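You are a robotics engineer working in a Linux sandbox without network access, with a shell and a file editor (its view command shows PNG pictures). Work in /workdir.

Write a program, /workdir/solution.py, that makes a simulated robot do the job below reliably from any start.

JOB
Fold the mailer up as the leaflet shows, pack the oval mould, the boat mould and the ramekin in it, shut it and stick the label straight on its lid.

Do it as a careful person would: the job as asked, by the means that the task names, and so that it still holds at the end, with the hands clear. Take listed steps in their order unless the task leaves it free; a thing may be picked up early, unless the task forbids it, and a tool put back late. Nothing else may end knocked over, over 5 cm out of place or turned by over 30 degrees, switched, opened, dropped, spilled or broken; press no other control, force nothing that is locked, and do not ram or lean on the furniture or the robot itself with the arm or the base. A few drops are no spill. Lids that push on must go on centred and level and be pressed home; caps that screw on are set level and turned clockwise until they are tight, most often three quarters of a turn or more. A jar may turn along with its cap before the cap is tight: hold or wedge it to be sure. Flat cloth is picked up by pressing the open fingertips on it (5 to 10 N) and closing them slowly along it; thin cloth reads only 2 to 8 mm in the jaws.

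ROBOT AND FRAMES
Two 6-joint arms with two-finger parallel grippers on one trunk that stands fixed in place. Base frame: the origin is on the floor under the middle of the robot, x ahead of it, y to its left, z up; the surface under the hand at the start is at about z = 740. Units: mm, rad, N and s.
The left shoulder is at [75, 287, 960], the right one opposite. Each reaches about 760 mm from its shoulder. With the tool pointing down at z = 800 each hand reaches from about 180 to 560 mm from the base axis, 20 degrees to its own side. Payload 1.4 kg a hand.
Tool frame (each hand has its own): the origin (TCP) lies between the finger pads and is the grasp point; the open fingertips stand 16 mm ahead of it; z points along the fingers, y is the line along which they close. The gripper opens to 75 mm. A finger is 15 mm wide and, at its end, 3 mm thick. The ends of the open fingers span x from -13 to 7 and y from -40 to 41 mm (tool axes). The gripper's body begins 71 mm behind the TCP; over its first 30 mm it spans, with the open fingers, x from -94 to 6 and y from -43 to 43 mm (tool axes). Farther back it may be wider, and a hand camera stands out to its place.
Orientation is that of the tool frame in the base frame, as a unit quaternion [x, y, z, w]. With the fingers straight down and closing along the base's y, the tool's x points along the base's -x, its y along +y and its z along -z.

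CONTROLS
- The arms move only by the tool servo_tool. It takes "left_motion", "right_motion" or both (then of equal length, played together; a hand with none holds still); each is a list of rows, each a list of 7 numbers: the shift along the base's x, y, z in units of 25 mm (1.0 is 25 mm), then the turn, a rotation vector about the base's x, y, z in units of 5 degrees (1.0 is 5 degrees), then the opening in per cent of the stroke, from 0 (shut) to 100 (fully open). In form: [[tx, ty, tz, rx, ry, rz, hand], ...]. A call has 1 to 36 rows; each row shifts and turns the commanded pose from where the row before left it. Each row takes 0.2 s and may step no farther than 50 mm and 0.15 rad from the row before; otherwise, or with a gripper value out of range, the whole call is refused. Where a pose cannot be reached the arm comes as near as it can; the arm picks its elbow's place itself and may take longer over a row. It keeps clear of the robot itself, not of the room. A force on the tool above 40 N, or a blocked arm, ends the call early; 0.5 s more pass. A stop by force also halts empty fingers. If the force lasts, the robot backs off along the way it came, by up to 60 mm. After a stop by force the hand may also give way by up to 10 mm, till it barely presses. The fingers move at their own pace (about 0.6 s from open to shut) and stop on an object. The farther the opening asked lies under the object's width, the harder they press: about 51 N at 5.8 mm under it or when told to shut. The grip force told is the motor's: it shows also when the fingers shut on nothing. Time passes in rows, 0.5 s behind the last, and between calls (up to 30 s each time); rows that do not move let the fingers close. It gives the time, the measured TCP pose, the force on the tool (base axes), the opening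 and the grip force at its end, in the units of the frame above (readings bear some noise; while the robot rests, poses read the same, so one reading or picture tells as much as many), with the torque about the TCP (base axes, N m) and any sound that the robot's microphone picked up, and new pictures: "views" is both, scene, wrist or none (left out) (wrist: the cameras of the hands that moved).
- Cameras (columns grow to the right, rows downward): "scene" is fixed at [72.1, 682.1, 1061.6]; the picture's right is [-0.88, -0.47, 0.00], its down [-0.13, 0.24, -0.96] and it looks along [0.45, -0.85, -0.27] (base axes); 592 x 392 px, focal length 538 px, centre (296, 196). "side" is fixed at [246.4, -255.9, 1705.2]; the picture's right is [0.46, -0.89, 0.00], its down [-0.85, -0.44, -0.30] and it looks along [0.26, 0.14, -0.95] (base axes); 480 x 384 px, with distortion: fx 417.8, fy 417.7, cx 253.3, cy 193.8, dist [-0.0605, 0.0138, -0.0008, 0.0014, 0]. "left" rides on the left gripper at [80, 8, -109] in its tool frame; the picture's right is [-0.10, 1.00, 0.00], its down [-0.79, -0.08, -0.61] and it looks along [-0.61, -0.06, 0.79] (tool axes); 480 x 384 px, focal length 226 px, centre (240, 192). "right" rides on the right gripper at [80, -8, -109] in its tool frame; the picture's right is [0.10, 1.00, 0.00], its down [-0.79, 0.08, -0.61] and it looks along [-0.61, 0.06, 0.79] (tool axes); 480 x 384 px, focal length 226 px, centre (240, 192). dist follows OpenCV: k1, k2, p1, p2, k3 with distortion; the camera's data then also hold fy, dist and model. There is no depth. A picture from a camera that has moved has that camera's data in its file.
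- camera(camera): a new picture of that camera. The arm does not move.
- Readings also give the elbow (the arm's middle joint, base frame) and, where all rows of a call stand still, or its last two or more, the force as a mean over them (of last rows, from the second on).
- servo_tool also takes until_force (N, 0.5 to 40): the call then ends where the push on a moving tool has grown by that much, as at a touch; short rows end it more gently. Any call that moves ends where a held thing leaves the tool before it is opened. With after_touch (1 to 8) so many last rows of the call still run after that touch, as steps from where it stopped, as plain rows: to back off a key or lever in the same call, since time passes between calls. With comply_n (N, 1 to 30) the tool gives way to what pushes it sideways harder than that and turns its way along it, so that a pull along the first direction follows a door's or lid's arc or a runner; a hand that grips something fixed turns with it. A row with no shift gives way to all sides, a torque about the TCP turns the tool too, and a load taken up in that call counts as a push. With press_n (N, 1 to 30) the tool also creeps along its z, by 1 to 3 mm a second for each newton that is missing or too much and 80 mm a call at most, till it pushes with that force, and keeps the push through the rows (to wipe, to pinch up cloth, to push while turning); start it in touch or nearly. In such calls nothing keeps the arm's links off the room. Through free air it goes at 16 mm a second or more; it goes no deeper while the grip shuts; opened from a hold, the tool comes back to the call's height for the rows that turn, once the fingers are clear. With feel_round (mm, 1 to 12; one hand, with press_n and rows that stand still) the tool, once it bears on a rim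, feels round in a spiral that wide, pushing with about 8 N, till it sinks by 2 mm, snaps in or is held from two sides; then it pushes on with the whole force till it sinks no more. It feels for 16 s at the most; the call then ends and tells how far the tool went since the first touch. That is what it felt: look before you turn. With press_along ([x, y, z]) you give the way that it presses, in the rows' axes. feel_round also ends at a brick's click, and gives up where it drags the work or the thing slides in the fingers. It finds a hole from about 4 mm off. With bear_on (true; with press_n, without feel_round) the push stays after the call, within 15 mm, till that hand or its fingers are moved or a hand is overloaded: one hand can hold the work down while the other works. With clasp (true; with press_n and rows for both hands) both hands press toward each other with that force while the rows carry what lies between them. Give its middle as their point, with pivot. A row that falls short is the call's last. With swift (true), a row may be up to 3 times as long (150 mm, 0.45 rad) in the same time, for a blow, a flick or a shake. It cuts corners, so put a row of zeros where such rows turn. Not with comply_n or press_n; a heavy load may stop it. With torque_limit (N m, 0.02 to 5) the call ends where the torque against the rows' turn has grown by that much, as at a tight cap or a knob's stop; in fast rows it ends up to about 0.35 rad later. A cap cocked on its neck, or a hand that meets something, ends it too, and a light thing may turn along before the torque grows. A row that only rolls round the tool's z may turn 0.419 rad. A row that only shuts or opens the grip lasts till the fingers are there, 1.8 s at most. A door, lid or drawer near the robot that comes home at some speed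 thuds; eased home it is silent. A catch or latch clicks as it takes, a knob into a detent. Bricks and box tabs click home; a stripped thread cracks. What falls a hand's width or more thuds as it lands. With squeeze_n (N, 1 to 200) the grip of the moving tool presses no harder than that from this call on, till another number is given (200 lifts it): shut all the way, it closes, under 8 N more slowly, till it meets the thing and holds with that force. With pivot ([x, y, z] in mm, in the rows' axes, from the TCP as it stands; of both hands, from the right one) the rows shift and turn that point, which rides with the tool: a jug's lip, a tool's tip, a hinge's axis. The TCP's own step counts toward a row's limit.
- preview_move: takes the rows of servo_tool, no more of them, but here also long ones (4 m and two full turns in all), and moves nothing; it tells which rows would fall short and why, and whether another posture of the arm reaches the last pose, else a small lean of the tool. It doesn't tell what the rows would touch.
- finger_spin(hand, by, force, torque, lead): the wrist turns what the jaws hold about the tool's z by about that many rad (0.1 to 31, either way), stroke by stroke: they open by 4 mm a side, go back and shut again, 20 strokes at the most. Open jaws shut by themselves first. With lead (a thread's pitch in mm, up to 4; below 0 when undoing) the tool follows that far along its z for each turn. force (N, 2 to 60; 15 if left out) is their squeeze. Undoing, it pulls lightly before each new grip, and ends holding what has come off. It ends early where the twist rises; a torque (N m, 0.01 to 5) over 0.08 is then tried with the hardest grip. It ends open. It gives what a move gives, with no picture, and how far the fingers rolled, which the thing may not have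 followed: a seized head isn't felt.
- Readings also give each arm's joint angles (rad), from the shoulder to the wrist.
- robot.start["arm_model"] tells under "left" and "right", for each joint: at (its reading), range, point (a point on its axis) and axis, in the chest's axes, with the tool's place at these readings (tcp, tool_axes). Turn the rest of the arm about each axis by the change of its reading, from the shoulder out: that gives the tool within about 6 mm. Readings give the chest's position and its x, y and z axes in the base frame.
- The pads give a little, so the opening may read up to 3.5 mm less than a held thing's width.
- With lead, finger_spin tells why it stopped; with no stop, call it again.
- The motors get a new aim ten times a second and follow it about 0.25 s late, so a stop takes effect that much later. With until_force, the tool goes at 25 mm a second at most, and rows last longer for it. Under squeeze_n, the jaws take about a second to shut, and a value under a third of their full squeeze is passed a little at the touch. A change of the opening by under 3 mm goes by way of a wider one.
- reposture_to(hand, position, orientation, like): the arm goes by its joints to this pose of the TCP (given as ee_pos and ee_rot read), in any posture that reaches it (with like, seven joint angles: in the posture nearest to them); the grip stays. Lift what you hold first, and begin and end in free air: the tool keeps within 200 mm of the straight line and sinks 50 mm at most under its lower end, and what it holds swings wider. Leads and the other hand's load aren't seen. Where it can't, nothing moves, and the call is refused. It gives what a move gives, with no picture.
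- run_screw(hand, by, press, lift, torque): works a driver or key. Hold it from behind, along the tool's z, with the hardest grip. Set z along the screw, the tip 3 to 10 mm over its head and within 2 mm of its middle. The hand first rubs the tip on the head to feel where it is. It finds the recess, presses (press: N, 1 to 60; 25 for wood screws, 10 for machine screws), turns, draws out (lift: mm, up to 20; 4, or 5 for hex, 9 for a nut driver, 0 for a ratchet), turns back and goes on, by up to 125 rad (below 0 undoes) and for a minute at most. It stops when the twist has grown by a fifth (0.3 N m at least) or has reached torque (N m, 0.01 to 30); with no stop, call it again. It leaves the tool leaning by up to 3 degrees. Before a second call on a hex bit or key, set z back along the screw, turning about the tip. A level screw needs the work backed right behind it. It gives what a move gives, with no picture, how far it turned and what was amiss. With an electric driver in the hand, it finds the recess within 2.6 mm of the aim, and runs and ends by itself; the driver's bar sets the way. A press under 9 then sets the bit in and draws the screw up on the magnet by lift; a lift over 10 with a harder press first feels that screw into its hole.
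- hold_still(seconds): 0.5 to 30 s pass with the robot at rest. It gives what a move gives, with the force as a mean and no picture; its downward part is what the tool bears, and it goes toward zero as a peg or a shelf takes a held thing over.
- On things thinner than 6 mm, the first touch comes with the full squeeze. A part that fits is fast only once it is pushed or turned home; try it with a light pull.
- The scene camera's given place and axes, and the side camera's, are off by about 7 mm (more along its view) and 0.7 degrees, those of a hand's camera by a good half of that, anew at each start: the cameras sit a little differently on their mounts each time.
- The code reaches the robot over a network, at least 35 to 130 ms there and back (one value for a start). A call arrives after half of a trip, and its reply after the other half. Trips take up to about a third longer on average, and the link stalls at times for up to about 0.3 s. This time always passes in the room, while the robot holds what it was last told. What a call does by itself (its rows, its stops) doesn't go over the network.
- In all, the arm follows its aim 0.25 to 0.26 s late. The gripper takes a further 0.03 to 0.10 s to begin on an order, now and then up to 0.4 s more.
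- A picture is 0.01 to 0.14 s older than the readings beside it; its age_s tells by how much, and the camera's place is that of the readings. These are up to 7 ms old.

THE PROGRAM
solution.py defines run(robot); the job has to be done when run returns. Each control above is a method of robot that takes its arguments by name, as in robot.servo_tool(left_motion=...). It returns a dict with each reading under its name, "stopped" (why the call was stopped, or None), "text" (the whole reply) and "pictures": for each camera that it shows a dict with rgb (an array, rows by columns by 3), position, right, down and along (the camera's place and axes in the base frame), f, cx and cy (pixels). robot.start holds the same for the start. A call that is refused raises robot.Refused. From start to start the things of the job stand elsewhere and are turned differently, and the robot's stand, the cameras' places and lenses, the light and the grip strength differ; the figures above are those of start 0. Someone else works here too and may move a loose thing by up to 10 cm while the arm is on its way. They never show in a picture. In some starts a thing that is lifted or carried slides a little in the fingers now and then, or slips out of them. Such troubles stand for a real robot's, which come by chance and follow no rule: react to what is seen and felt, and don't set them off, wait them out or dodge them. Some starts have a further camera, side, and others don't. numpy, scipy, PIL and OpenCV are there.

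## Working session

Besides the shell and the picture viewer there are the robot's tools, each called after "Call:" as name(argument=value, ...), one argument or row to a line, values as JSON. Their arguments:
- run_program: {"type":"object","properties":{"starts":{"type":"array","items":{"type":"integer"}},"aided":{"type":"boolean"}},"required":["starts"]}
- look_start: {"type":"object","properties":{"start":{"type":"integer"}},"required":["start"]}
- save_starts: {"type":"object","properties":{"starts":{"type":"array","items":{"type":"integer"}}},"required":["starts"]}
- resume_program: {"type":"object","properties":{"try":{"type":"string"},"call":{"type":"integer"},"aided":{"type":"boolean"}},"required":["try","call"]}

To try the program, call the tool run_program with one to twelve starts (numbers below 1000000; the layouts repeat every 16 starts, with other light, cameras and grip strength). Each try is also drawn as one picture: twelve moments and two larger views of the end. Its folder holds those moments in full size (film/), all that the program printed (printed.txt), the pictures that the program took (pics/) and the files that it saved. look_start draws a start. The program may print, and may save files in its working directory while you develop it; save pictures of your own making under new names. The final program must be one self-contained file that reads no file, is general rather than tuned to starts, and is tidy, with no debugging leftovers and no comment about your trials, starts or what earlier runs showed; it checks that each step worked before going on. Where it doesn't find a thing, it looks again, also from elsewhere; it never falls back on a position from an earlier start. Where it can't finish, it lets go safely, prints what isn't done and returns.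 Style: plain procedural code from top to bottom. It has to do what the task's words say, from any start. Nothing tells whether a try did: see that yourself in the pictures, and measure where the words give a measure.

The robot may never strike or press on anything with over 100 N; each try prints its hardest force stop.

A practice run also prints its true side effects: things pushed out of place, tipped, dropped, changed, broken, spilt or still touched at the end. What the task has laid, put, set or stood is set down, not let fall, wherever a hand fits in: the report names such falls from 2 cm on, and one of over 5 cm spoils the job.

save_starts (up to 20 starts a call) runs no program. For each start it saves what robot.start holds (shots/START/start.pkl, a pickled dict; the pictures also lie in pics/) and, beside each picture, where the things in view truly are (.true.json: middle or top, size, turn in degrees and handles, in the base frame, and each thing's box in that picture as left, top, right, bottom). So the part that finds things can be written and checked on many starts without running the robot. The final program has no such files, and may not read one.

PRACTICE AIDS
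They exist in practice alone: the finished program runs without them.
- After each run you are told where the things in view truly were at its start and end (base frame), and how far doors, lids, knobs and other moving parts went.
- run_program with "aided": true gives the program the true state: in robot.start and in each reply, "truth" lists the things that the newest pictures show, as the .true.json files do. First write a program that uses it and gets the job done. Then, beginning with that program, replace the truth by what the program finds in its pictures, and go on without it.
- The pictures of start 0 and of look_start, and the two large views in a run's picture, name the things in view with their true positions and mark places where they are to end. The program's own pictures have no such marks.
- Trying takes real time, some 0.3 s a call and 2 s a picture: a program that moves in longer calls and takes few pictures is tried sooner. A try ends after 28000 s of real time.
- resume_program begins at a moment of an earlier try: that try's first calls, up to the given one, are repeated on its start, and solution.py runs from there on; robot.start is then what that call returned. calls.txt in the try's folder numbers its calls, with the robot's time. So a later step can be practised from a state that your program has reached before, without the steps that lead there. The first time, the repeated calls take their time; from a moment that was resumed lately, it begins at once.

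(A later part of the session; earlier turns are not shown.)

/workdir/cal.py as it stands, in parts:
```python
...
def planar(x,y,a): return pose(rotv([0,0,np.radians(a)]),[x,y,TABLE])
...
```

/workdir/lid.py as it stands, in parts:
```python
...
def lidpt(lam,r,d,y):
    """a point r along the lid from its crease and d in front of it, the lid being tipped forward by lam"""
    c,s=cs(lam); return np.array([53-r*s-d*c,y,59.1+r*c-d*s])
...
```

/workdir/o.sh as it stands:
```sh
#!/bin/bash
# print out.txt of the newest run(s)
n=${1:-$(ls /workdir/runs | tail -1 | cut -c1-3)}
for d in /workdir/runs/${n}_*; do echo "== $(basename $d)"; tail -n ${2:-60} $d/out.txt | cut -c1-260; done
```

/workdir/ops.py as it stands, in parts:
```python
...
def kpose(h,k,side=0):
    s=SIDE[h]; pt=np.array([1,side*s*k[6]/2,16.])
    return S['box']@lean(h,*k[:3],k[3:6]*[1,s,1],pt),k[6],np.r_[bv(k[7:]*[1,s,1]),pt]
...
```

```bash
cd /workdir && cat kin.py vis.py cal.py dev.py; ls runs | tail -12
```

```text
import numpy as np
from scipy.spatial.transform import Rotation as Rot
SIDE={'left':1,'right':-1}
LO=np.array([-2.583,-1.535,0.035,-1.535,0.035,-2.059]); HI=np.array([3.019,2.059,3.054,1.535,3.106,2.059])
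Q0=np.array([0,0,np.pi/2,0,np.pi/2,0])
def rotv(v):
    a=np.sqrt(v[0]*v[0]+v[1]*v[1]+v[2]*v[2])
    if a<1e-12: return np.eye(3)
    x,y,z=v[0]/a,v[1]/a,v[2]/a; K=np.array([[0,-z,y],[z,0,-x],[-y,x,0]])
    return np.eye(3)+np.sin(a)*K+(1-np.cos(a))*K@K
def logr(R): return Rot.from_matrix(R).as_rotvec()
def pose(R,p):
    T=np.eye(4);T[:3,:3]=R;T[:3,3]=p;return T
def inv(T): return pose(T[:3,:3].T,-T[:3,:3].T@T[:3,3])
def fk(h,q):
    s=SIDE[h]
    P=np.array([[60,0,919.],[80,0,960],[80,0,1224],[325,0,1284],[399,0,1284],[434.3,0,1284]])+[0,300*s,0]
    A=np.array([[0,0,-s],[0,1,0],[0,1,0],[0,1,0],[0,0,s],[-s,0,0.]])
    R=np.eye(3);t=np.zeros(3);Pw=[];Aw=[]
    for j in range(6):
        Pw.append(R@P[j]+t);Aw.append(R@A[j])
        r=rotv(A[j]*(q[j]-Q0[j])); t=t+R@(P[j]-r@P[j]); R=R@r
    T=pose(R@np.array([[0,0,1],[0,1,0],[-1,0,0.]]),R@np.array([565.3,300*s,1240])+t)
    return T,np.array(Pw),np.array(Aw)
def jac(T,P,A): return np.vstack([np.cross(A,T[:3,3]-P).T,A.T])
def ik(h,Tg,q=None,n=60):
    q=np.array([0.5,0.5,1.2,1.0,1.57,0.]) if q is None else np.array(q,float)
    W=np.array([1,1,1,200,200,200.])
    for i in range(n):
        T,P,A=fk(h,q); e=np.r_[Tg[:3,3]-T[:3,3],logr(Tg[:3,:3]@T[:3,:3].T)]*W
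        if np.abs(e).max()<0.02: break
        J=jac(T,P,A)*W[:,None]
        d=np.linalg.solve(J.T@J+100*np.eye(6),J.T@e); d*=min(1,0.4/np.abs(d).max())
        q=np.clip(q+d,LO,HI)
    return q,np.linalg.norm(e)
def six(r,h): return np.delete(np.array(r[h+'_joint angles']),2)
def readpose(r,h): return pose(Rot.from_quat(r[h+'_ee_rot']).as_matrix(),r[h+'_ee_pos'])
def campose(c): return pose(np.column_stack([c['right'],c['down'],c['along']]),c['position'])
import numpy as np, cv2
from kin import *
from scipy.ndimage import map_coordinates
THICK=3.0
def _half():
    wing=[(111+44*t-21.8*t*(1-t),77+48*t+21.8*t*(1-t)) for t in np.linspace(0,1,6)]
    return dict(
     outer=('base',88.2,[(-53,88.2),(-53,146.3),(-48.9,146.3),(48.9,146.3),(53,146.3),(53,88.2)],(2,5)),
     top=('outer',146.3,[(-48.9,146.3),(-48.9,153.1),(48.9,153.1),(48.9,146.3)],(1,3)),
     inner=('top',153.1,[(-48.7,153.1),(-45.8,209),(45.8,209),(48.7,153.1)],(3,)),
     fear=('front',84.8,[(-106.7,84.8),(-105.4,106.5),(-91.2,131.4),(-58,131.4),(-54.5,127),(-54,84.8)],(5,)),
     bear=('back',84.8,[(54,84.8),(54.5,127),(58,131.4),(91.2,131.4),(105.4,106.5),(106.7,84.8)],(5,)),
     wing=('lid',77,wing+[(184.8,125),(201.3,77)],(7,)))
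def build():
    corner=[(237.2+22.8*np.sin(t),49.3+22.8*np.cos(t)) for t in np.linspace(0,np.pi/2,5)]
    notch=[(-108.5+12*np.cos(t),12*np.sin(t)) for t in np.linspace(-np.pi/2,np.pi/2,7)]
    P={'base':(None,None,None,[(-51.5,-88.2),(-51.5,88.2),(51.5,88.2),(51.5,-88.2)],(0,1,2,3)),
       'front':('base',(-51.5,0),(0,1,0),[(-51.5,84.8),(-51.5,-84.8),(-108.5,-84.8),*notch,(-108.5,84.8)],(0,1,10)),
       'back':('base',(51.5,0),(0,-1,0),[(51.5,-84.8),(51.5,84.8),(109.1,84.8),(109.1,-84.8)],(0,1,2,3)),
       'lid':('back',(109.1,0),(0,-1,0),[(109.1,-77),(109.1,77),(210,77),(210,-77)],(0,1,2,3)),
       'flap':('lid',(210,0),(0,-1,0),[(210,-72.1),(210,72.1),*corner,*[(x,-y) for x,y in corner[::-1]]],(0,))}
    for tag,s in (('L',1),('R',-1)):
        for n,(par,y,poly,creases) in _half().items():
            P[n+tag]=(par+tag if par in('outer','top') else par,(0,s*y),(s,0,0),[(a,s*b) for a,b in poly],creases)
    return P
PANELS=build(); NAMES=list(PANELS); IDX={n:i for i,n in enumerate(NAMES)}
POLY=[np.array(PANELS[n][3],float) for n in NAMES]
def frames(ang):
    F=[]
    for n,(par,pt,ax,_,_) in PANELS.items():
        if par is None: F.append(np.eye(4)); continue
        R=rotv(np.array(ax)*np.radians(ang.get(n,0.))); c=np.array([*pt,THICK/2])
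        F.append(F[IDX[par]]@pose(R,c-R@c))
    return np.array(F)
def samples(gap=5.0):
    out=[]
    def add(i,poly,creases,sign):
        poly=np.array(poly,float); nxt=np.roll(poly,-1,0); area=np.sum(poly[:,0]*nxt[:,1]-poly[:,1]*nxt[:,0])
        for k,(a,b) in enumerate(zip(poly,nxt)):
            L=np.linalg.norm(b-a); n=max(1,int(L/gap)); d=(b-a)/L; nrm=np.array([d[1],-d[0]])*np.sign(area)*sign
            for t in (np.arange(n)+1)/(n+1): out.append([i,*(a+(b-a)*t),*nrm,k in creases])
    for i,n in enumerate(NAMES): add(i,POLY[i],PANELS[n][4],1)
    for s in (1,-1): add(0,[(-10.6,78.8*s),(10.6,78.8*s),(10.6,83.3*s),(-10.6,83.3*s)],(),-1)
    return np.array(out)
SAMP=samples()
MASKS=[]
for poly in POLY:
    m=np.zeros((800,800),np.uint8); cv2.fillPoly(m,[np.int32(np.round((poly+400)*16))],1,shift=4); MASKS.append(m)
MASKS=np.array(MASKS)
FOC,CEN=225.7,np.array([239.5,191.5])
def proj(C,P):
    Q=(P-C[:3,3])@C[:3,:3]; return Q[...,:2]/np.maximum(Q[...,2:],1)*FOC+CEN
def rays(C,u): return np.c_[(u-CEN)/FOC,np.ones(len(u))]@C[:3,:3].T
def cast(F,o,d):
    """distance along rays d from o to each panel's mid-plane (inf where it misses)"""
    out=np.full((len(F),len(d)),np.inf)
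    for i,T in enumerate(F):
        oo=(o-T[:3,3])@T[:3,:3]; dd=d@T[:3,:3]; t=(THICK/2-oo[2])/np.where(np.abs(dd[:,2])<1e-9,1e-9,dd[:,2])
        p=np.clip(np.round(oo[:2]+dd[:,:2]*t[:,None])+400,0,799).astype(int)
        out[i]=np.where((t>0)&(MASKS[i,p[:,1],p[:,0]]>0),t,np.inf)
    return out
def hand_hulls(w):
    f=np.array([[6,0,17],[6,3,17],[-6,0,17],[-6,3,17],[6,26,-62],[6,0,-62],[-70,0,-62],[-70,22,-62],[-50,12,-33]],float)+[0,w/2,0]
    box=lambda x0,x1,y,z0,z1: np.array([[x,b,z] for x in (x0,x1) for b in(-y,y) for z in (z0,z1)],float)
    return [f,f*[1,-1,1],box(-94,6,max(46,w/2+26),-68,-56),box(-94,6,48,-100,-62),box(-76,-12,32,-230,-100)]
def draw_hulls(mask,C,hulls,val=1):
    for H in hulls:
        Q=(H-C[:3,3])@C[:3,:3]
        near=Q[:,2]<8
        if near.all(): continue
        if near.any():
            a=Q[~near][:,None];b=Q[near][None]; t=(a[...,2]-8)/(a[...,2]-b[...,2]); Q=np.r_[Q[~near],(a+(b-a)*t[...,None]).reshape(-1,3)]
        u=np.clip(Q[:,:2]/Q[:,2:]*FOC+CEN,-3e4,3e4)
        cv2.fillConvexPoly(mask,cv2.convexHull(np.int32(u)),val)
def edge_points(F,C):
    """model edge samples that show against something that is not card"""
    i=SAMP[:,0].astype(int); T=F[i]; o=C[:3,3]
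    up=np.einsum('ij,ij->i',o-T[:,:3,3],T[:,:3,2])>THICK/2
    loc=np.c_[SAMP[:,1:3],up*THICK]; P=np.einsum('ijk,ik->ij',T[:,:3,:3],loc)+T[:,:3,3]
    N=np.einsum('ijk,ik->ij',T[:,:3,:2],SAMP[:,3:5]); u=proj(C,P); t=proj(C,P+np.cross(T[:,:3,2],N))-u
    t/=np.linalg.norm(t,axis=1)[:,None]+1e-9; n=np.c_[-t[:,1],t[:,0]]; across=((proj(C,P+N)-u)*n).sum(1); n*=np.sign(across)[:,None]
    depth=(P-o)@C[:3,2]
    hit=cast(F,o,rays(C,u)); hit[i,np.arange(len(i))]=np.inf
    seen=(hit.min(0)>depth-8)&(depth>15)&(np.abs(across)*depth/FOC>0.12)
    behind=cast(F,o,rays(C,u+n*(1.5+2.5*FOC/np.maximum(depth,15))[:,None])).min(0)
    slot=np.arange(len(i))>=len(i)-10
    return i,loc,u,n,seen,np.isfinite(behind)&~slot,depth
def find_edges(f,u,n,reach):
    s=np.arange(-reach-1.5,reach+1.51,0.5); Q=u[:,None]+n[:,None]*s[None,:,None]
    V=map_coordinates(f,[Q[...,1],Q[...,0]],order=1,mode='nearest'); G=V[:,:-4]-V[:,4:]; k=G.argmax(1); g=G.max(1)
    w=np.maximum(G-0.6*g[:,None],0)*(np.abs(np.arange(G.shape[1])-k[:,None])<4)
    return (w*s[2:-2]).sum(1)/(w.sum(1)+1e-9),g
def cardness(rgb):
    a=cv2.GaussianBlur(rgb.astype(np.float32),(0,0),0.7); return a[...,0]-0.7*a[...,1]
def rob(r,c): return np.sign(r)*c*np.sqrt(np.log1p((r/c)**2))
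def solve(f,x,n=3,eps=1e-3):
    for _ in range(n):
        r=f(x); J=np.array([(f(x+eps*e)-r)/eps for e in np.eye(len(x))]).T
        x=x-np.linalg.solve(J.T@J+1e-9*np.eye(len(x)),J.T@r)
    return x
from core import *
from vis import *
MOUNT={'left':pose(rotv([-0.496,-0.5479,1.6017]),[80.12,7.89,-108.47]),'right':pose(rotv([-0.5337,-0.4839,1.4153]),[79.84,-7.92,-109.5])}
FINGER=np.array([[5,26.6,-61],[5,21.3,-42],[5,12.2,-22],[5,6,-3],[5.5,2.9,16],[5.5,0.1,16],[-3.5,-0.2,16],[-10.7,-1.1,5],[-45.8,1.2,-33]])
FLAT=frames({})
def nudge(T,x): return T@pose(rotv(np.radians(x[:3])),x[3:6])
def planar(x,y,a): return pose(rotv([0,0,np.radians(a)]),[x,y,TABLE])
def heading(B): return np.degrees(np.arctan2(B[1,0],B[0,0]))
def arm_hulls(h):
    T,P,A=fk(h,joints(h)); cube=np.array([[a,b,c] for a in(-1,1) for b in(-1,1) for c in(-1,1)],float)
    out=[at(T,H) for H in hand_hulls(S['r'][h+'_width'])]+[at(T,np.r_[cube*16+[88,0,-118],cube*6+[-20,0,-118]])]
    return out+[np.r_[P[2]+cube*38,P[3]+cube*38],np.r_[P[3]+cube*35,P[4]+cube*35,P[4]*1.9-P[5]*0.9+cube*30]]
def view_of(h,pic):
    M=S[h].get('mount',MOUNT[h]); C=true_pose(h)@M
    own=np.zeros((384,480),np.uint8); draw_hulls(own,M,hand_hulls(S['r'][h+'_width']))
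    mask=cv2.dilate(own,np.ones((9,9) if 'mount' in S[h] else (25,25))); mask[:4]=mask[-4:]=1; mask[:,:4]=mask[:,-4:]=1
    other=np.zeros_like(own); draw_hulls(other,C,arm_hulls(OTHER[h])); mask|=cv2.dilate(other,np.ones((9,9)))
    return dict(h=h,rgb=pic['rgb'],f=cardness(pic['rgb']),mask=mask,q=S[h]['q']+sag(h,S[h]['q']),C=C,width=S['r'][h+'_width'])
def look(robot,h):
    r=robot.camera(camera=h); return view_of(h,r['pictures'][h])
def colours(rgb):
    a=cv2.GaussianBlur(rgb.astype(np.float32),(0,0),0.8)+3
    grey=np.median(a[345:380,170:310].reshape(-1,3),0); a=a*(grey.mean()/grey*[0.98,0.98,1.04])**0.7
    total=a.sum(2); rg=(a[...,0]-a[...,1])/total; gb=(a[...,1]-a[...,2])/total
    return (rg>0.04)&(gb>0.035)&(gb<rg*2.2)&(total>70),(rg<-0.04)&(gb>0)
def fit_mount(h,views):
    t=np.concatenate([k+(np.arange(n)+1)/(n+1) for k,n in enumerate([4,4,4,5,3,3,3,5])]); k=t.astype(int)
    D=FINGER[k+1]-FINGER[k]; P=FINGER[k]+D*(t-k)[:,None]+[0,37.45,0]
    P=np.r_[P,P*[1,-1,1]]; D=np.r_[D,-D*[1,-1,1]]; M=MOUNT[h]
    d=proj(M,P+D*0.01)-proj(M,P); n=np.c_[-d[:,1],d[:,0]]/np.linalg.norm(d,axis=1)[:,None]
    fs=[cv2.GaussianBlur(v['rgb'].astype(np.float32),(0,0),0.6)@np.float32([0.7,1,-0.7]) for v in views if v['width']>73]
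    g=np.arange(-11,11.1,1.); ts=np.stack(np.meshgrid(g,g,g[::2]),-1).reshape(-1,3)
    Q=((P-M[:3,3])@M[:3,:3])[None]-ts[:,None]; U=Q[...,:2]/Q[...,2:]*FOC+CEN; score=0
    for f in fs:
        f=np.log(np.maximum(cv2.GaussianBlur(f,(0,0),0.8),0)+10); s=lambda U:map_coordinates(f,[U[...,1],U[...,0]],order=1)
        score=score+np.clip(s(U+2*n)-s(U-2*n),0,0.5).sum(1)
    x=np.r_[0,0,0,ts[score.argmax()]]
    for reach in (4,3,2,2,2):
        u=proj(nudge(M,x),P); found=[find_edges(-f,u,n,reach) for f in fs]
        off=np.array([o for o,_ in found]); w=np.array([g>12 for _,g in found])/np.sqrt(1+(off/(reach/4))**2)/np.sqrt(len(fs))
        x=solve(lambda x:np.r_[((((proj(nudge(M,x),P)-u)*n).sum(1)-off)*w).ravel(),x*[2,2,2,.2,.2,.2]],x,1)
    return nudge(M,x)
def blank_distance():
    m=MASKS.max(0); m=cv2.morphologyEx(m,cv2.MORPH_CLOSE,np.ones((5,5)))
    return cv2.distanceTransform(1-m,cv2.DIST_L2,5)-cv2.distanceTransform(m,cv2.DIST_L2,5)
BLANK=blank_distance()
def blank_gap(p): return map_coordinates(BLANK,[p[...,1]+400,p[...,0]+400],order=1,mode='nearest')
def on_plane(C,u,z):
    d=rays(C,u); return C[:3,3]+d*((z-C[2,3])/np.minimum(d[:,2],-0.05))[:,None]
def card_contour(v):
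    """pixels where the largest patch of card borders on the green table, and pixels within that patch"""
    card,green=colours(v['rgb']); card=cv2.morphologyEx(np.uint8(card&(v['mask']==0)),cv2.MORPH_OPEN,np.ones((5,5)))
    n,lab,stats,_=cv2.connectedComponentsWithStats(card)
    if n<2 or stats[1:,4].max()<1500: return None
    card=np.uint8(np.isin(lab,1+np.flatnonzero(stats[1:,4]>0.15*stats[1:,4].max())))
    edge=(card>cv2.erode(card,np.ones((3,3))))&(cv2.dilate(np.uint8(green),np.ones((7,7)))>0)&(cv2.dilate(v['mask'],np.ones((5,5)))==0)
    pick=lambda m,n:np.argwhere(m)[:,::-1][::max(1,int(m.sum())//n)].astype(float)
    return pick(edge,150),pick(card>0,60)
def find_blank(v):
    """the flat blank's pose, searched for over the whole table"""
    found=card_contour(v)
    if found is None or len(found[0])<40: return None
    edge,inside=found; E=on_plane(v['C'],edge,TABLE+THICK)[:,:2]; I=on_plane(v['C'],inside,TABLE+THICK)[:,:2]
    g=np.stack(np.meshgrid(np.arange(200,600,12.),np.arange(-300,230,12.)),-1).reshape(-1,1,2); best=[]
    for a in np.arange(-60,61,6.):
        R=planar(0,0,a)[:2,:2]; cost=np.minimum(np.abs(blank_gap((E[::2]-g)@R)),25).mean(1)+np.clip(blank_gap((I-g)@R),0,25).mean(1)
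        best.append((cost.min(),*g[cost.argmin(),0],a))
    fits=[rough_fit(v,planar(*b[1:]),edge) for b in sorted(best)[:4]]
    cost,C=min(fits,key=lambda f:f[0])
    return C if cost<1.5 else None
def rough_fit(v,B,edge,scales=(12,8,6,4,3,2,2)):
    C=inv(B)@v['C']; x=np.zeros(6)
    def gaps(x):
        Cx=nudge(C,x); P=on_plane(Cx,edge,THICK); return blank_gap(P)*FOC/np.linalg.norm(P-Cx[:3,3],axis=1)
    for c in scales:
        for _ in range(2):
            w=1/np.sqrt(1+(gaps(x)/c)**2); x=solve(lambda x:np.r_[gaps(x)*w,x*np.repeat([0.5,0.06],3)*c],x,1,0.05)
    return np.median(np.abs(gaps(x))),nudge(C,x)
def match_edges(v,F,C,reach):
    i,loc,u,n,seen,oncard,_=edge_points(F,C); k=np.clip(np.int32(u),0,[479,383])
    ok=np.flatnonzero(seen&~oncard&(v['mask'][k[:,1],k[:,0]]==0))
    off,g=find_edges(v['f'],u[ok],n[ok],reach); good=g>6; k=ok[good]
    return i[k],loc[k],u[k]+n[k]*off[good,None],n[k],len(ok)
def edge_gaps(F,C,m):
    T=F[m[0]]; return ((proj(C,np.einsum('ijk,ik->ij',T[:,:3,:3],m[1])+T[:,:3,3])-m[2])*m[3]).sum(1)
def fine_fit(v,C):
    for reach in (5,4,3,2,2):
        m=match_edges(v,FLAT,C,reach); w=1/np.sqrt(1+(edge_gaps(FLAT,C,m)/(reach/4))**2)
        C=nudge(C,solve(lambda x:np.r_[edge_gaps(FLAT,nudge(C,x),m)*w,x*0.1],np.zeros(6),1))
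    good=np.abs(edge_gaps(FLAT,C,m))<0.8
    return C,tuple(a[good] for a in m[:4]),good.sum()/max(m[4],1)
def fit_arms(views,B):
    """joint offsets, camera leans and the blank's pose that explain all views together"""
    def unpack(x): return {h:(np.radians(x[3+12*k:9+12*k]),nudge(S[h]['mount'],x[9+12*k:15+12*k])) for k,h in enumerate(HANDS)},planar(*x[:3])
    def cost(x,pixels):
        arms,B=unpack(x); out=[]
        for v in views:
            off,M=arms[v['h']]; T=fk(v['h'],v['q']+off)[0]; C=inv(B)@T@M
            if pixels: out.append(edge_gaps(FLAT,C,v['match'])*3/np.sqrt(len(v['match'][0])))
            out.append(np.r_[at(inv(C),[0,0,0])-at(inv(v['seen']),[0,0,0]),logr(C[:3,:3].T@v['seen'][:3,:3])*150]*(0.15 if pixels else 0.5))
            out.append((T[:3,3]-fk(v['h'],v['q'])[0][:3,3])/25)
        return np.concatenate(out+[x[3:]/np.tile([2,4,4,5,3,4,.3,.3,.3,.6,.6,.6],2)])
    x=np.r_[B[0,3],B[1,3],heading(B),np.zeros(24)]
    x=solve(lambda x:cost(x,True),solve(lambda x:cost(x,False),x,3),2)
    arms,B=unpack(x)
    for v in views: v['rms']=np.sqrt(np.mean(edge_gaps(FLAT,inv(B)@fk(v['h'],v['q']+arms[v['h']][0])[0]@arms[v['h']][1],v['match'])**2))
    return arms,B
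def gaze(h,az,tilt,roll,target,dist):
    """tool pose whose camera has the target in the free part of its picture"""
    T=tool(az,tilt,roll,[0,0,0]); C=T@MOUNT[h]; d=C[:3,:3]@[0,-0.36,0.93]
    return shifted(T,np.array(target)-d*dist-C[:3,3])
def rest(h): return tool(-20*SIDE[h],15,0,[330,230*SIDE[h],930])
def measure_blank(v,B=None):
    C=None
    if B is not None:
        found=card_contour(v)
        if found is not None and len(found[0])>30:
            cost,C=rough_fit(v,B,found[0]); C=C if cost<1.5 else None
    C=find_blank(v) if C is None else C
    if C is None: return False
    v['seen'],v['match'],share=fine_fit(v,C); v['share']=share
    return share>0.45 and len(v['match'][0])>50
def flatten(B): return planar(B[0,3],B[1,3],heading(B))
def calibrate(robot):
    views=[]; every=[]; B=None
    for y in (150,60,240):
        play(robot,{h:track(h,[tool(-15*SIDE[h],12,0,[350,SIDE[h]*max(y,120)+(y<100)*-70,960])],grip=75,step=40,still=2) for h in HANDS})
        for h in HANDS:
            v=look(robot,h); every.append(v)
            if measure_blank(v): views.append(v)
        if views: break
    if not views: return False
    for h in HANDS: S[h]['mount']=fit_mount(h,[v for v in every if v['h']==h])
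    arms,B=fit_arms(views,flatten(views[0]['C']@inv(views[0]['seen'])))
    for h in HANDS: S[h]['off']=arms[h][0]; S[h]['aim']=true_pose(h)
    for h in HANDS:
        s=SIDE[h]; az=np.degrees(np.arctan2(B[1,3]-300*s,B[0,3]-60)); o=OTHER[h]
        for k,(da,tilt,roll,y,dist) in enumerate([(0,30,0,30,260),(-25,40,-65,60,230),(-20,20,20,70,240),(25,25,50,0,250)]):
            T=gaze(h,az+da*s,tilt,roll*s,at(B,[20,y*s,0]),dist)
            T=shifted(T,[0,0,max(0,TABLE+75-at(T,TIP)[2])])
            if ik(h,T,joints(h))[1]>3: print('skip',h,k); continue
            tracks={h:track(h,[T],step=40,rstep=0.13,still=2)}
            if k==0: tracks[o]=track(o,[shifted(rest(o),[0,-60*s+B[1,3]/2,0])],step=40,rstep=0.13)
            play(robot,tracks); v=look(robot,h); every.append(v)
            if measure_blank(v,B): views.append(v)
    for h in HANDS: S[h]['mount']=fit_mount(h,[v for v in every if v['h']==h])
    arms,B=fit_arms(views,B)
    for h in HANDS: S[h]['off'],S[h]['mount']=arms[h]; S[h]['aim']=true_pose(h)
    S['box']=B
    print('cal',len(every),[(v['h'][0],len(v['match'][0]),round(float(v['share']),2),round(float(v['rms']),1)) for v in views],B[:2,3].round(1),round(heading(B),1),*[np.degrees(S[h]['off']).round(1) for h in HANDS])
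    return True
import sys,pickle,os,builtins,time,traceback
import numpy as np, devlog, core
np.set_printoptions(precision=1,suppress=True,linewidth=200)
R=[None]; SEEN={}
def short(n): return n[7:].replace('left ','L').replace('right ','R').replace('front ear','fear').replace('back ear','bear').replace(' wall','').replace('wall ','').replace('lid wing','wing').replace('tuck ','')
def truth():
    t=R[0].last.get('truth') or []
    return ' '.join(f"{short(a['name'])}={a['now']:.0f}" for a in sorted(t,key=lambda a:short(a['name'])) if 'now' in a and abs(SEEN.get(a['name'],0)-a['now'])>1.5 and not SEEN.update({a['name']:a['now']}))+' '+' '.join(f"@{a['centre']} {a['yaw']+90:.0f} t{a['tilt']}" for a in t if a['name']=='mailer')
def P(*a): print(*a,truth())
def mark(name):
    pickle.dump((R[0].n,core.S),open(f'mark_{name}.pkl','wb')); print('MARK',name)
def launch(robot,fn,resume=None):
    robot=devlog.Proxy(robot); R[0]=robot; f=open('out.txt','w'); t0=time.time()
    builtins.print=lambda *a,**k:(f.write(' '.join(map(str,(robot.n,)+a))+'\n'),f.flush())
    for m in list(sys.modules.values()):
        if getattr(m,'__file__','') and str(m.__file__).startswith('/workdir/') and hasattr(m,'mark'): m.mark=mark; m.note=P
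    if resume:
        robot.n,s=pickle.load(open(resume,'rb')); core.S.update(s)
    else: core.begin(robot.start)
    try: fn(robot)
    except Exception: print(traceback.format_exc())
    mark('end'); print('END real',round(time.time()-t0),'cpu',round(time.process_time()),'sim',robot.last.get('time_s'))
054_start11
055_start11
056_start11
057_start11
058_start11
059_start11
060_start11
061_start11
062_start11
063_start11
064_start11
065_start11
```

```bash
cd /workdir && cat viz.py; ./o.sh 065 70 | cut -c1-150
```

```text
"""dev only: renderer and clearance checks"""
from cal import *
from scipy.spatial import ConvexHull,cKDTree
CUBE=np.array([[a,b,c] for a in(-1,1) for b in(-1,1) for c in(-1,1)],float)
def cyl(a,b,r):
    a=np.array(a,float);b=np.array(b,float);d=(b-a)/np.linalg.norm(b-a);u=np.cross(d,[0.3,0.5,0.81]);u/=np.linalg.norm(u);v=np.cross(d,u)
    c=np.array([np.cos(t)*u+np.sin(t)*v for t in np.arange(10)*np.pi/5])*r
    return np.r_[a+c,b+c]
def boxp(x0,x1,y0,y1,z0,z1): return np.array([[x,y,z] for x in(x0,x1) for y in(y0,y1) for z in(z0,z1)],float)
SEC=[(16,-3.5,5.5,3),(-3,-18,5,6),(-22,-35.5,5,12.2),(-42,-62,5,21.3),(-52,-94,5,24),(-61,-94,5,26.6)]
def hand_parts(w,s=1):
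    out={}
    for sg,n in((1,'f+'),(-1,'f-')):
        for k,(a,b) in enumerate(zip(SEC,SEC[1:])):
            out[n+str(k)]=np.array([[x,sg*(w/2+y),z] for z,x0,x1,t in(a,b) for x,y in((x0,0),(x1,0),(x1,t),(x0,t*0.5))],float)
    out['body']=boxp(-94,6,-46,46,-101,-61); out['wrist']=cyl([-44,0,-101],[-44,0,-195],30)
    out['cam']=CUBE*15+[88,8*s,-118]; out['stalk']=cyl([-20,0,-118],[80,8*s,-118],5)
    return out
def arm_parts(h,T,w,q=None):
    if q is None: q,e=ik(h,T)
    _,P,A=fk(h,q); out={k:at(T,v) for k,v in hand_parts(w,SIDE[h]).items()}
    out['j5']=cyl(P[4]-A[4]*30,P[4]+A[4]*62,32); out['l4']=cyl(P[3],P[4]+A[4]*45,28); out['j4']=cyl(P[3]-A[3]*38,P[3]+A[3]*38,32)
    out['fore']=cyl(P[2]+(P[3]-P[2])*0.1,P[3],34); out['upper']=cyl(P[1],P[2],38)
    return out
def card_parts(B,ang):
    F=frames(ang); return {n:at(B@F[i],np.r_[np.c_[POLY[i],np.zeros(len(POLY[i]))],np.c_[POLY[i],np.full(len(POLY[i]),3.)]]) for i,n in enumerate(NAMES)}
def cloud(V,gap=3.0):
    H=ConvexHull(V,qhull_options='QJ'); out=[]
    for a,b,c in V[H.simplices]:
        n=int(max(np.linalg.norm(b-a),np.linalg.norm(c-a),np.linalg.norm(c-b))/gap)+1; i,j=np.triu_indices(n+1); u=i/n; v=(j-i)/n
        out.append(a+np.outer(u,b-a)+np.outer(v,c-a))
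    return np.concatenate(out)
def gap(U,V):
    """distance between two convex point sets (negative: overlap), by separating directions"""
    v=U.mean(0)-V.mean(0); best=-1e9
    for i in range(60):
        n=np.linalg.norm(v)
        if n<1e-3: break
        w=U[(U@v).argmin()]-V[(V@v).argmax()]; best=max(best,w@v/n)
        if n-best<0.2: return best
        d=w-v; v=v+d*np.clip(-(v@d)/(d@d+1e-12),0,1)
    if best>0: return best
    E=np.r_[ConvexHull(U,qhull_options='QJ').equations[:,:3],-ConvexHull(V,qhull_options='QJ').equations[:,:3],DIRS]
    return max(best,((V@E.T).min(0)-(U@E.T).max(0)).max())
DIRS=np.random.default_rng(0).normal(size=(400,3)); DIRS/=np.linalg.norm(DIRS,axis=1)[:,None]
def gaps(A_,B_,lim=12):
    out={}
    for a,U in A_.items():
        for b,V in B_.items():
            if np.any(U.min(0)-V.max(0)>lim) or np.any(V.min(0)-U.max(0)>lim): continue
            g=gap(U,V); k=(a[:2] if a[0]=='f' and a[1] in '+-' else a,b[:2] if b[0]=='f' and b[1] in '+-' else b)
            if g<lim: out[k]=min(out.get(k,99),g)
    return ' '.join(f'{a}/{b}={g:.0f}' for (a,b),g in sorted(out.items(),key=lambda x:x[1]))
def render(groups,target,az,el,scale=1.0,size=(400,330)):
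    W,H=size; d=-np.array([np.cos(np.radians(el))*np.cos(np.radians(az)),np.cos(np.radians(el))*np.sin(np.radians(az)),np.sin(np.radians(el))])
    r=np.array([-np.sin(np.radians(az)),np.cos(np.radians(az)),0]); R=np.column_stack([r,np.cross(d,r),d])
    img=np.full((H,W,3),235,np.uint8); Z=np.full((H,W),1e9); ID=np.zeros((H,W),int); k=0
    for parts,col in groups:
        for n,V in parts.items():
            k+=n[-1] not in '1234' or n[0]!='f'; Q=(V-target)@R*scale+[W/2,H/2,0]; hull=ConvexHull(Q,qhull_options='QJ')
            for s,e in zip(hull.simplices,hull.equations):
                if e[2]>-0.02: continue
                m=np.zeros((H,W),np.uint8); cv2.fillConvexPoly(m,np.int32(np.round(Q[s,:2])),1); y,x=np.nonzero(m)
                z=np.clip(-(e[0]*x+e[1]*y+e[3])/e[2],Q[s,2].min(),Q[s,2].max()); ok=z<Z[y,x]; y,x=y[ok],x[ok]; Z[y,x]=z[ok]; ID[y,x]=k
                img[y,x]=np.clip(np.array(col)*(0.65+0.45*(e[:3]@[-0.35,-0.55,-0.75])),0,255)
    img[1:,1:][(ID[1:,1:]!=ID[:-1,1:])|(ID[1:,1:]!=ID[1:,:-1])]//=2
    return img
def scene(B,ang,hands,edge=None,views=((180,20),(-90,10),(180,89)),scale=0.8,label='',only=None,size=(400,330)):
    edge=B[0,3]-90 if edge is None else edge
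    g=[({'t':boxp(edge,900,-600,600,715,740)},(110,150,100)),(card_parts(B,ang),(110,170,220))]
    for h,(T,w,*q) in hands.items():
        p=arm_parts(h,T,w,*q); g.append(({k:v for k,v in p.items() if k not in('upper','fore')},(230,170,150) if h=='left' else (150,150,230)))
    im=np.hstack([render(g,B[:3,3]+[10,0,80],a,e,scale,size) for a,e in views]); cv2.putText(im,label,(4,14),0,0.45,(0,0,0),1)
    return im
def check(B,ang,hands,lim=10):
    p={h:arm_parts(h,*v) for h,v in hands.items()}; out=[]
    for h,v in hands.items():
        q,e=ik(h,v[0]); m=np.degrees(np.minimum(q-LO,HI-q))
        out.append(f"{h[0]}: q={np.degrees(q).round().astype(int)}"+(f' UNREACH {e:.0f}' if e>1 else '')+' '+gaps(p[h],card_parts(B,ang),lim)+' '+gaps({k:v for k,v in p[h].items() if k[0]!='f' or k=='fore'},{'table':boxp(200,900,-600,600,715,740),'stand':boxp(-100,130,-450,450,850,920)},20))
    if len(p)==2: out.append('LR: '+gaps(p['left'],p['right'],30))
    return ' | '.join(out)
def sym(**k):
    out={}
    for n,v in k.items():
        if n in IDX: out[n]=v
        else: out[n+'L']=out[n+'R']=v
    return out
def sweep(B,h,items,side=0,other=None,lim=5,edge=200):
    """items: (label,key,angles)"""
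    import ops
    S['box']=B; q=None
    for lab,k,ang in items:
        T,w,_=ops.kpose(h,k,side); q,e=ik(h,T,q); p=arm_parts(h,T,w,q); p.pop('upper')
        s=f"{lab}: "+(f'UNREACH {e:.0f} q={np.degrees(q).round()} ' if e>1 else '')+gaps(p,card_parts(B,ang),lim)+' '+gaps({k:v for k,v in p.items() if k[0]!='f' or k=='fore'},{'table':boxp(edge,900,-600,600,715,740),'stand':boxp(-100,130,-450,450,850,920)},15)
        if other is not None:
            To,wo,_=ops.kpose(OTHER[h],other); s+=' LR '+gaps(p,arm_parts(OTHER[h],To,wo),25)
        print(s)
== 065_start11
134 off front=90.7 back~86.0 lid~? Lfear=86 @[402.0, -5.0, 742.0] 1 t0
135 rolled front=90.7 back=86.0 lid~?  @[402.0, -8.0, 767.0] 1 t17
136 under [ -2.6 170.1  71.4] Linner=5 Louter=8 Ltop=5 @[402.0, -9.0, 767.0] 1 t17
137 60 [ -4.6 142.8  93.8] front=90.7 back~86.0 lid~? Linner=6 Louter=55 Ltop=7 @[402.0, -1.0, 744.0] 2 t1
138 side [ -9.6  93.6 103.3] front=90.8 back~86.0 lid~? Louter=84 @[401.0, -4.0, 742.0] 1 t0
139 over [-8.  39.  61.1] [-9.  35.1 60.1] Lfear=89 Linner=12 Louter=88 Ltop=87 @[401.0, -4.0, 742.0] 1 t0
139 MARK overleft
141 tuck [ 1.6 77.1 23.9] 10.0 2.7 [] Ltop=70.3 Linner=108.0 Linner=108 Louter=90 Ltop=70 @[401.0, -4.0, 742.0] 1 t0
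142 (9.7, 10.0) [-0.  78.3 18.1] 10.6 4.1 [] Ltop=70.2 Linner=108.3  @[401.0, -4.0, 741.0] 1 t0
146 (9.7, 9.1) [-1.6 79.9 12.1] 9.2 3.7 ['click'] Ltop=83.5 Linner=96.9 Linner=97 Ltop=84 @[401.0, -3.0, 741.0] 1 t0
149 off [-0.9 70.4 84.2] 24.5 0.1 ['click'] Ltop=83.2 Linner=96.1  @[401.0, -3.0, 742.0] 1 t0
150 seat [-2.6 64.4 47.7] ['click'] Linner=91 Ltop=88 @[401.0, -3.0, 742.0] 1 t0
151 off ['click']  @[401.0, -3.0, 742.0] 1 t0
152 MARK sideL
158 lid [ 56.4  46.3 130.6] 1.9 front~91.0 back~86.0 lid=5.0 lid=5 @[404.0, 8.0, 742.0] 3 t0
159 at [ 76.5 106.6 105.6]  @[404.0, 8.0, 741.0] 3 t0
160 wing 45 [ 31.8 104.6 104.1   0. ] [ 32.9 103.8 102.1] 0.0 Lwing=39 @[403.0, 7.0, 741.0] 3 t0
161 wing 90 [ 20.2  83.  104.1  40.5] [ 14.7  78.1 107.2] 41.1 Lwing=93 @[403.0, 7.0, 741.0] 3 t0
162 wing 135 [ 32.1  59.3 104.1  25.8] [ 36.2  58.3 109. ] 25.7 Lwing=142 back=88 @[406.0, 7.0, 741.0] 3 t0
163 wing 175 [ 49.1  49.3 104.1   0. ] [ 50.4  50.  108.8] 5.2 Lwing=172 @[408.0, 5.0, 742.0] 3 t0
164 flat 5.2  @[408.0, 5.0, 742.0] 3 t0
165 hinge [ 53.5  50.3 107.6] 5.3  @[408.0, 5.0, 742.0] 3 t0
167 at [ 76.9 107.7 102.1] lid=3 @[410.0, 4.0, 742.0] 5 t0
168 wing 45 [ 31.8 104.6 104.1   0. ] [ 34.3 106.3 102.9] 0.0 Rwing=22 @[404.0, 4.0, 742.0] 2 t0
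169 wing 90 [ 20.2  83.  104.1  40.5] [ 34.2  88.5 106. ] 39.8 Rwing=41 lid=0 @[399.0, 4.0, 742.0] 1 t1
170 wing 135 [ 32.1  59.3 104.1  25.8] [ 51.8  62.9 115.3] 25.3 Rwing=25 @[400.0, 4.0, 742.0] 3 t1
171 wing 175 [ 49.1  49.3 104.1   0. ] [ 55.7  51.7 109.8] 0.0 Rwing=22 @[401.0, 4.0, 742.0] 3 t0
172 flat 0.0  @[401.0, 4.0, 742.0] 3 t0
172 MARK wings
173 off front~91.0 back=89.5 lid=-1.5 lid=-2 @[391.0, 1.0, 742.0] 1 t0
177 at [ 70.7  39.1 197.7] front~91.0 back=89.5 lid=-1.4  @[392.0, 1.0, 742.0] 2 t0
178 creep 0 r 42 N 4.5 [4.6 0.  0. ] flap=4.8 lid=-1.2 flap=5 @[392.0, 1.0, 742.0] 2 t0
179 creep 16 r 40 N 4.5 [-0.2  0.  -0. ] flap=10.7 lid=2.9 flap=11 lid=3 @[393.0, 1.0, 742.0] 1 t0
180 creep 21 r 41 N 3.7 [-1.9  0.  -0.4] flap=14.2 lid=3.1 back=90 flap=14 @[391.0, -1.0, 742.0] 0 t0
181 creep 32 r 42 N 4.3 [-1.6  0.  -0.6] flap=24.2 lid=3.3 flap=24 @[391.0, -1.0, 741.0] 0 t0
182 creep 45 r 42 N 4.3 [-2.1  0.  -0.9] flap=41.2 lid=3.3 flap=41 @[391.0, -1.0, 741.0] 0 t0
183 creep 61 r 44 N 3.9 [-1.9  0.  -1.2] flap=58.8 lid=3.5 flap=59 @[391.0, -1.0, 741.0] 0 t0
184 creep 86 r 43 N 3.1 [-1.   0.  -1.2] flap=87.1 lid=3.3 flap=87 @[391.0, -2.0, 742.0] 0 t0
185 creep 105 r 43 N 3.0 [-1.2  0.  -1.2] flap=106.2 lid=2.3 flap=106 @[391.0, -2.0, 741.0] 1 t0
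186 creep 118 r 35 N 3.0 [-1.3  0.  -1.1] flap=119.0 lid=1.7 flap=119 @[389.0, -3.0, 742.0] 1 t0
187 creep 120 r 36 N 3.0 [-1.3  0.  -1. ] flap=122.4 lid=1.7 flap=122 @[389.0, -3.0, 741.0] 1 t0
188 let go front~91.0 back=90.1 lid=3.4 Lwing=134 @[394.0, -3.0, 741.0] 0 t0
188 MARK flap
188 close 1 1 [ 52.6  40.5 128.1] [ 18.   40.5 140. ] flap=121.1 lid=3.4  @[394.0, -3.0, 741.0] 0 t0
189 STOP stopped in row 4 (right hand): the held thing left the tool; the comma
190 close 23 1 [ 26.   39.3 125.3] [ -7.4  39.7 132.2] flap=115.8 lid=21.1 Lwing=103 flap=116 lid=21 @[392.0, -1.0, 741.0] -1 t0
191 close 16 0.0 [ 34.5  37.3 129. ] [  1.2  35.7 118.6] flap=106.8 lid=35.3 Rwing=20 flap=107 lid=35 @[428.0, 2.0, 741.0] -4 t0
192 close 30 0.6 [ 20.4  42.6 117.5] [-13.9  43.  113.7] flap=96.2 lid=45.4 Rwing=8 flap=96 lid=45 @[421.0, -4.0, 741.0] -6 t0
193 close 32 0.0 [ 16.6  41.5 119.1] [-15.6  40.9 105.8] flap=97.5 lid=48.3 Rwing=5 lid=48 @[429.0, -4.0, 744.0] -5 t3
194 close 41 0.6 [ 10.   42.7 111. ] [-21.8  42.4  97.4] flap=92.3 lid=55.5 Rwing=-0 flap=92 lid=56 @[426.0, -6.0, 742.0] -7 t1
195 close 60 0.3 [ 0.6 40.7 94.7] [-29.3  40.6  77. ] flap=81.6 lid=69.0 Rwing=-11 flap=82 lid=69 @[427.0, -6.0, 742.0] -7 t0
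196 close 63 0.0 [-2.4 44.9 91.1] [-25.   43.6  64.6] flap=72.1 lid=72.9 Rwing=-15 flap=72 lid=73 @[435.0, -8.0, 742.0] -1 t0
197 close 76 0.4 [-12.4  45.3  77.4] [-36.2  45.1  51.9] flap=69.5 lid=81.7 Rwing=-21 flap=70 lid=82 @[434.0, -8.0, 747.0] -1 t6
197 Traceback (most recent call last):
  File "/workdir/dev.py", line 20, in launch
    try: fn(robot)
         ~~^^^^^^^
  File "/workdir/lid.py", line 71, in t
    swap(robot,R); sync(); fold_ear(robot,L,-1); sync(); anchor(R); roll_side(robot,L); mark('sideL'); lid(robot)
                                                                                                       ~~~^^^^^^^
  File "/workdir/lid.py", line 67, in lid
    fold_flap(robot,R); mark('flap'); shut(robot,R); robot.camera(camera='side'); robot.camera(camera='scene'); P(W())
                                      ~~~~^^^^^^^^^
  File "/workdir/lid.py", line 54, in shut
    if S['ang']['lid']<55 or S['ang']['flap']<100: raise RuntimeError('lid')
                                                   ^^^^^^^^^^^^^^^^^^^^^^^^^
RuntimeError: lid

197 MARK end
197 END real 254 cpu 5 sim 411.6
```

```bash
cd /workdir && cat > t1.py <<'E'
from lid import *
import viz
for out in (20,30,40,50):
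  for y0 in (0,40):
    s=''
    for lam in (-10,0,20,40,55,65,72):
        ok=[]
        for x in range(360,561,20):
            S['box']=planar(x,y0,0); T=kpose(R,key((lam,out,90),lidpt(lam,68,1.5,30)))[0]
            q,e=ik(R,T,n=100)
            if e<1 and np.degrees(np.minimum(q-LO,HI-q)).min()>3: ok.append(x)
        s+=f' {lam}:{ok[0]}-{ok[-1]}' if ok else f' {lam}:--'
    print(out,y0,s)
E
python3 t1.py; for n in 060 061 062 063 064 065; do echo $n $(grep -E 'STOP|MARK' runs/${n}_start11/out.txt | awk '{print $1 ":" $2 ($2=="MARK"?$3:"")}'); done
```

```text
20 0  -10:360-400 0:360-460 20:360-560 40:360-560 55:360-560 65:360-560 72:360-560
20 40  -10:360-380 0:360-440 20:360-560 40:360-560 55:360-560 65:360-560 72:360-560
30 0  -10:360-420 0:360-480 20:360-560 40:360-560 55:360-560 65:360-560 72:440-560
30 40  -10:360-400 0:360-460 20:360-560 40:360-560 55:360-560 65:360-560 72:360-560
40 0  -10:360-460 0:360-500 20:360-560 40:360-560 55:360-560 65:380-560 72:480-560
40 40  -10:360-440 0:360-500 20:360-560 40:360-560 55:360-560 65:360-560 72:440-560
50 0  -10:360-480 0:360-520 20:360-560 40:360-560 55:360-560 65:440-560 72:500-560
50 40  -10:360-460 0:360-520 20:360-560 40:360-560 55:360-560 65:400-560 72:480-560
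060 112:MARKoverright 114:STOP 121:STOP 132:MARKsideR 148:MARKoverleft 150:STOP 167:MARKsideL 186:MARKwings 202:MARKflap 215:MARKend
061 188:MARKend
062 112:MARKoverright 126:MARKsideR 145:MARKoverleft 147:STOP 155:MARKsideL 178:MARKwings 207:MARKend
063 112:MARKoverright 114:STOP 122:MARKsideR 140:MARKoverleft 142:STOP 150:MARKsideL 174:MARKwings 189:MARKflap 191:STOP 202:MARKend
064 112:MARKoverright 114:STOP 122:MARKsideR 139:MARKoverleft 141:STOP 157:MARKsideL 179:MARKwings 206:STOP 207:MARKflap 219:MARKend
065 112:MARKoverright 114:STOP 122:MARKsideR 139:MARKoverleft 152:MARKsideL 172:MARKwings 188:MARKflap 189:STOP 197:MARKend
```

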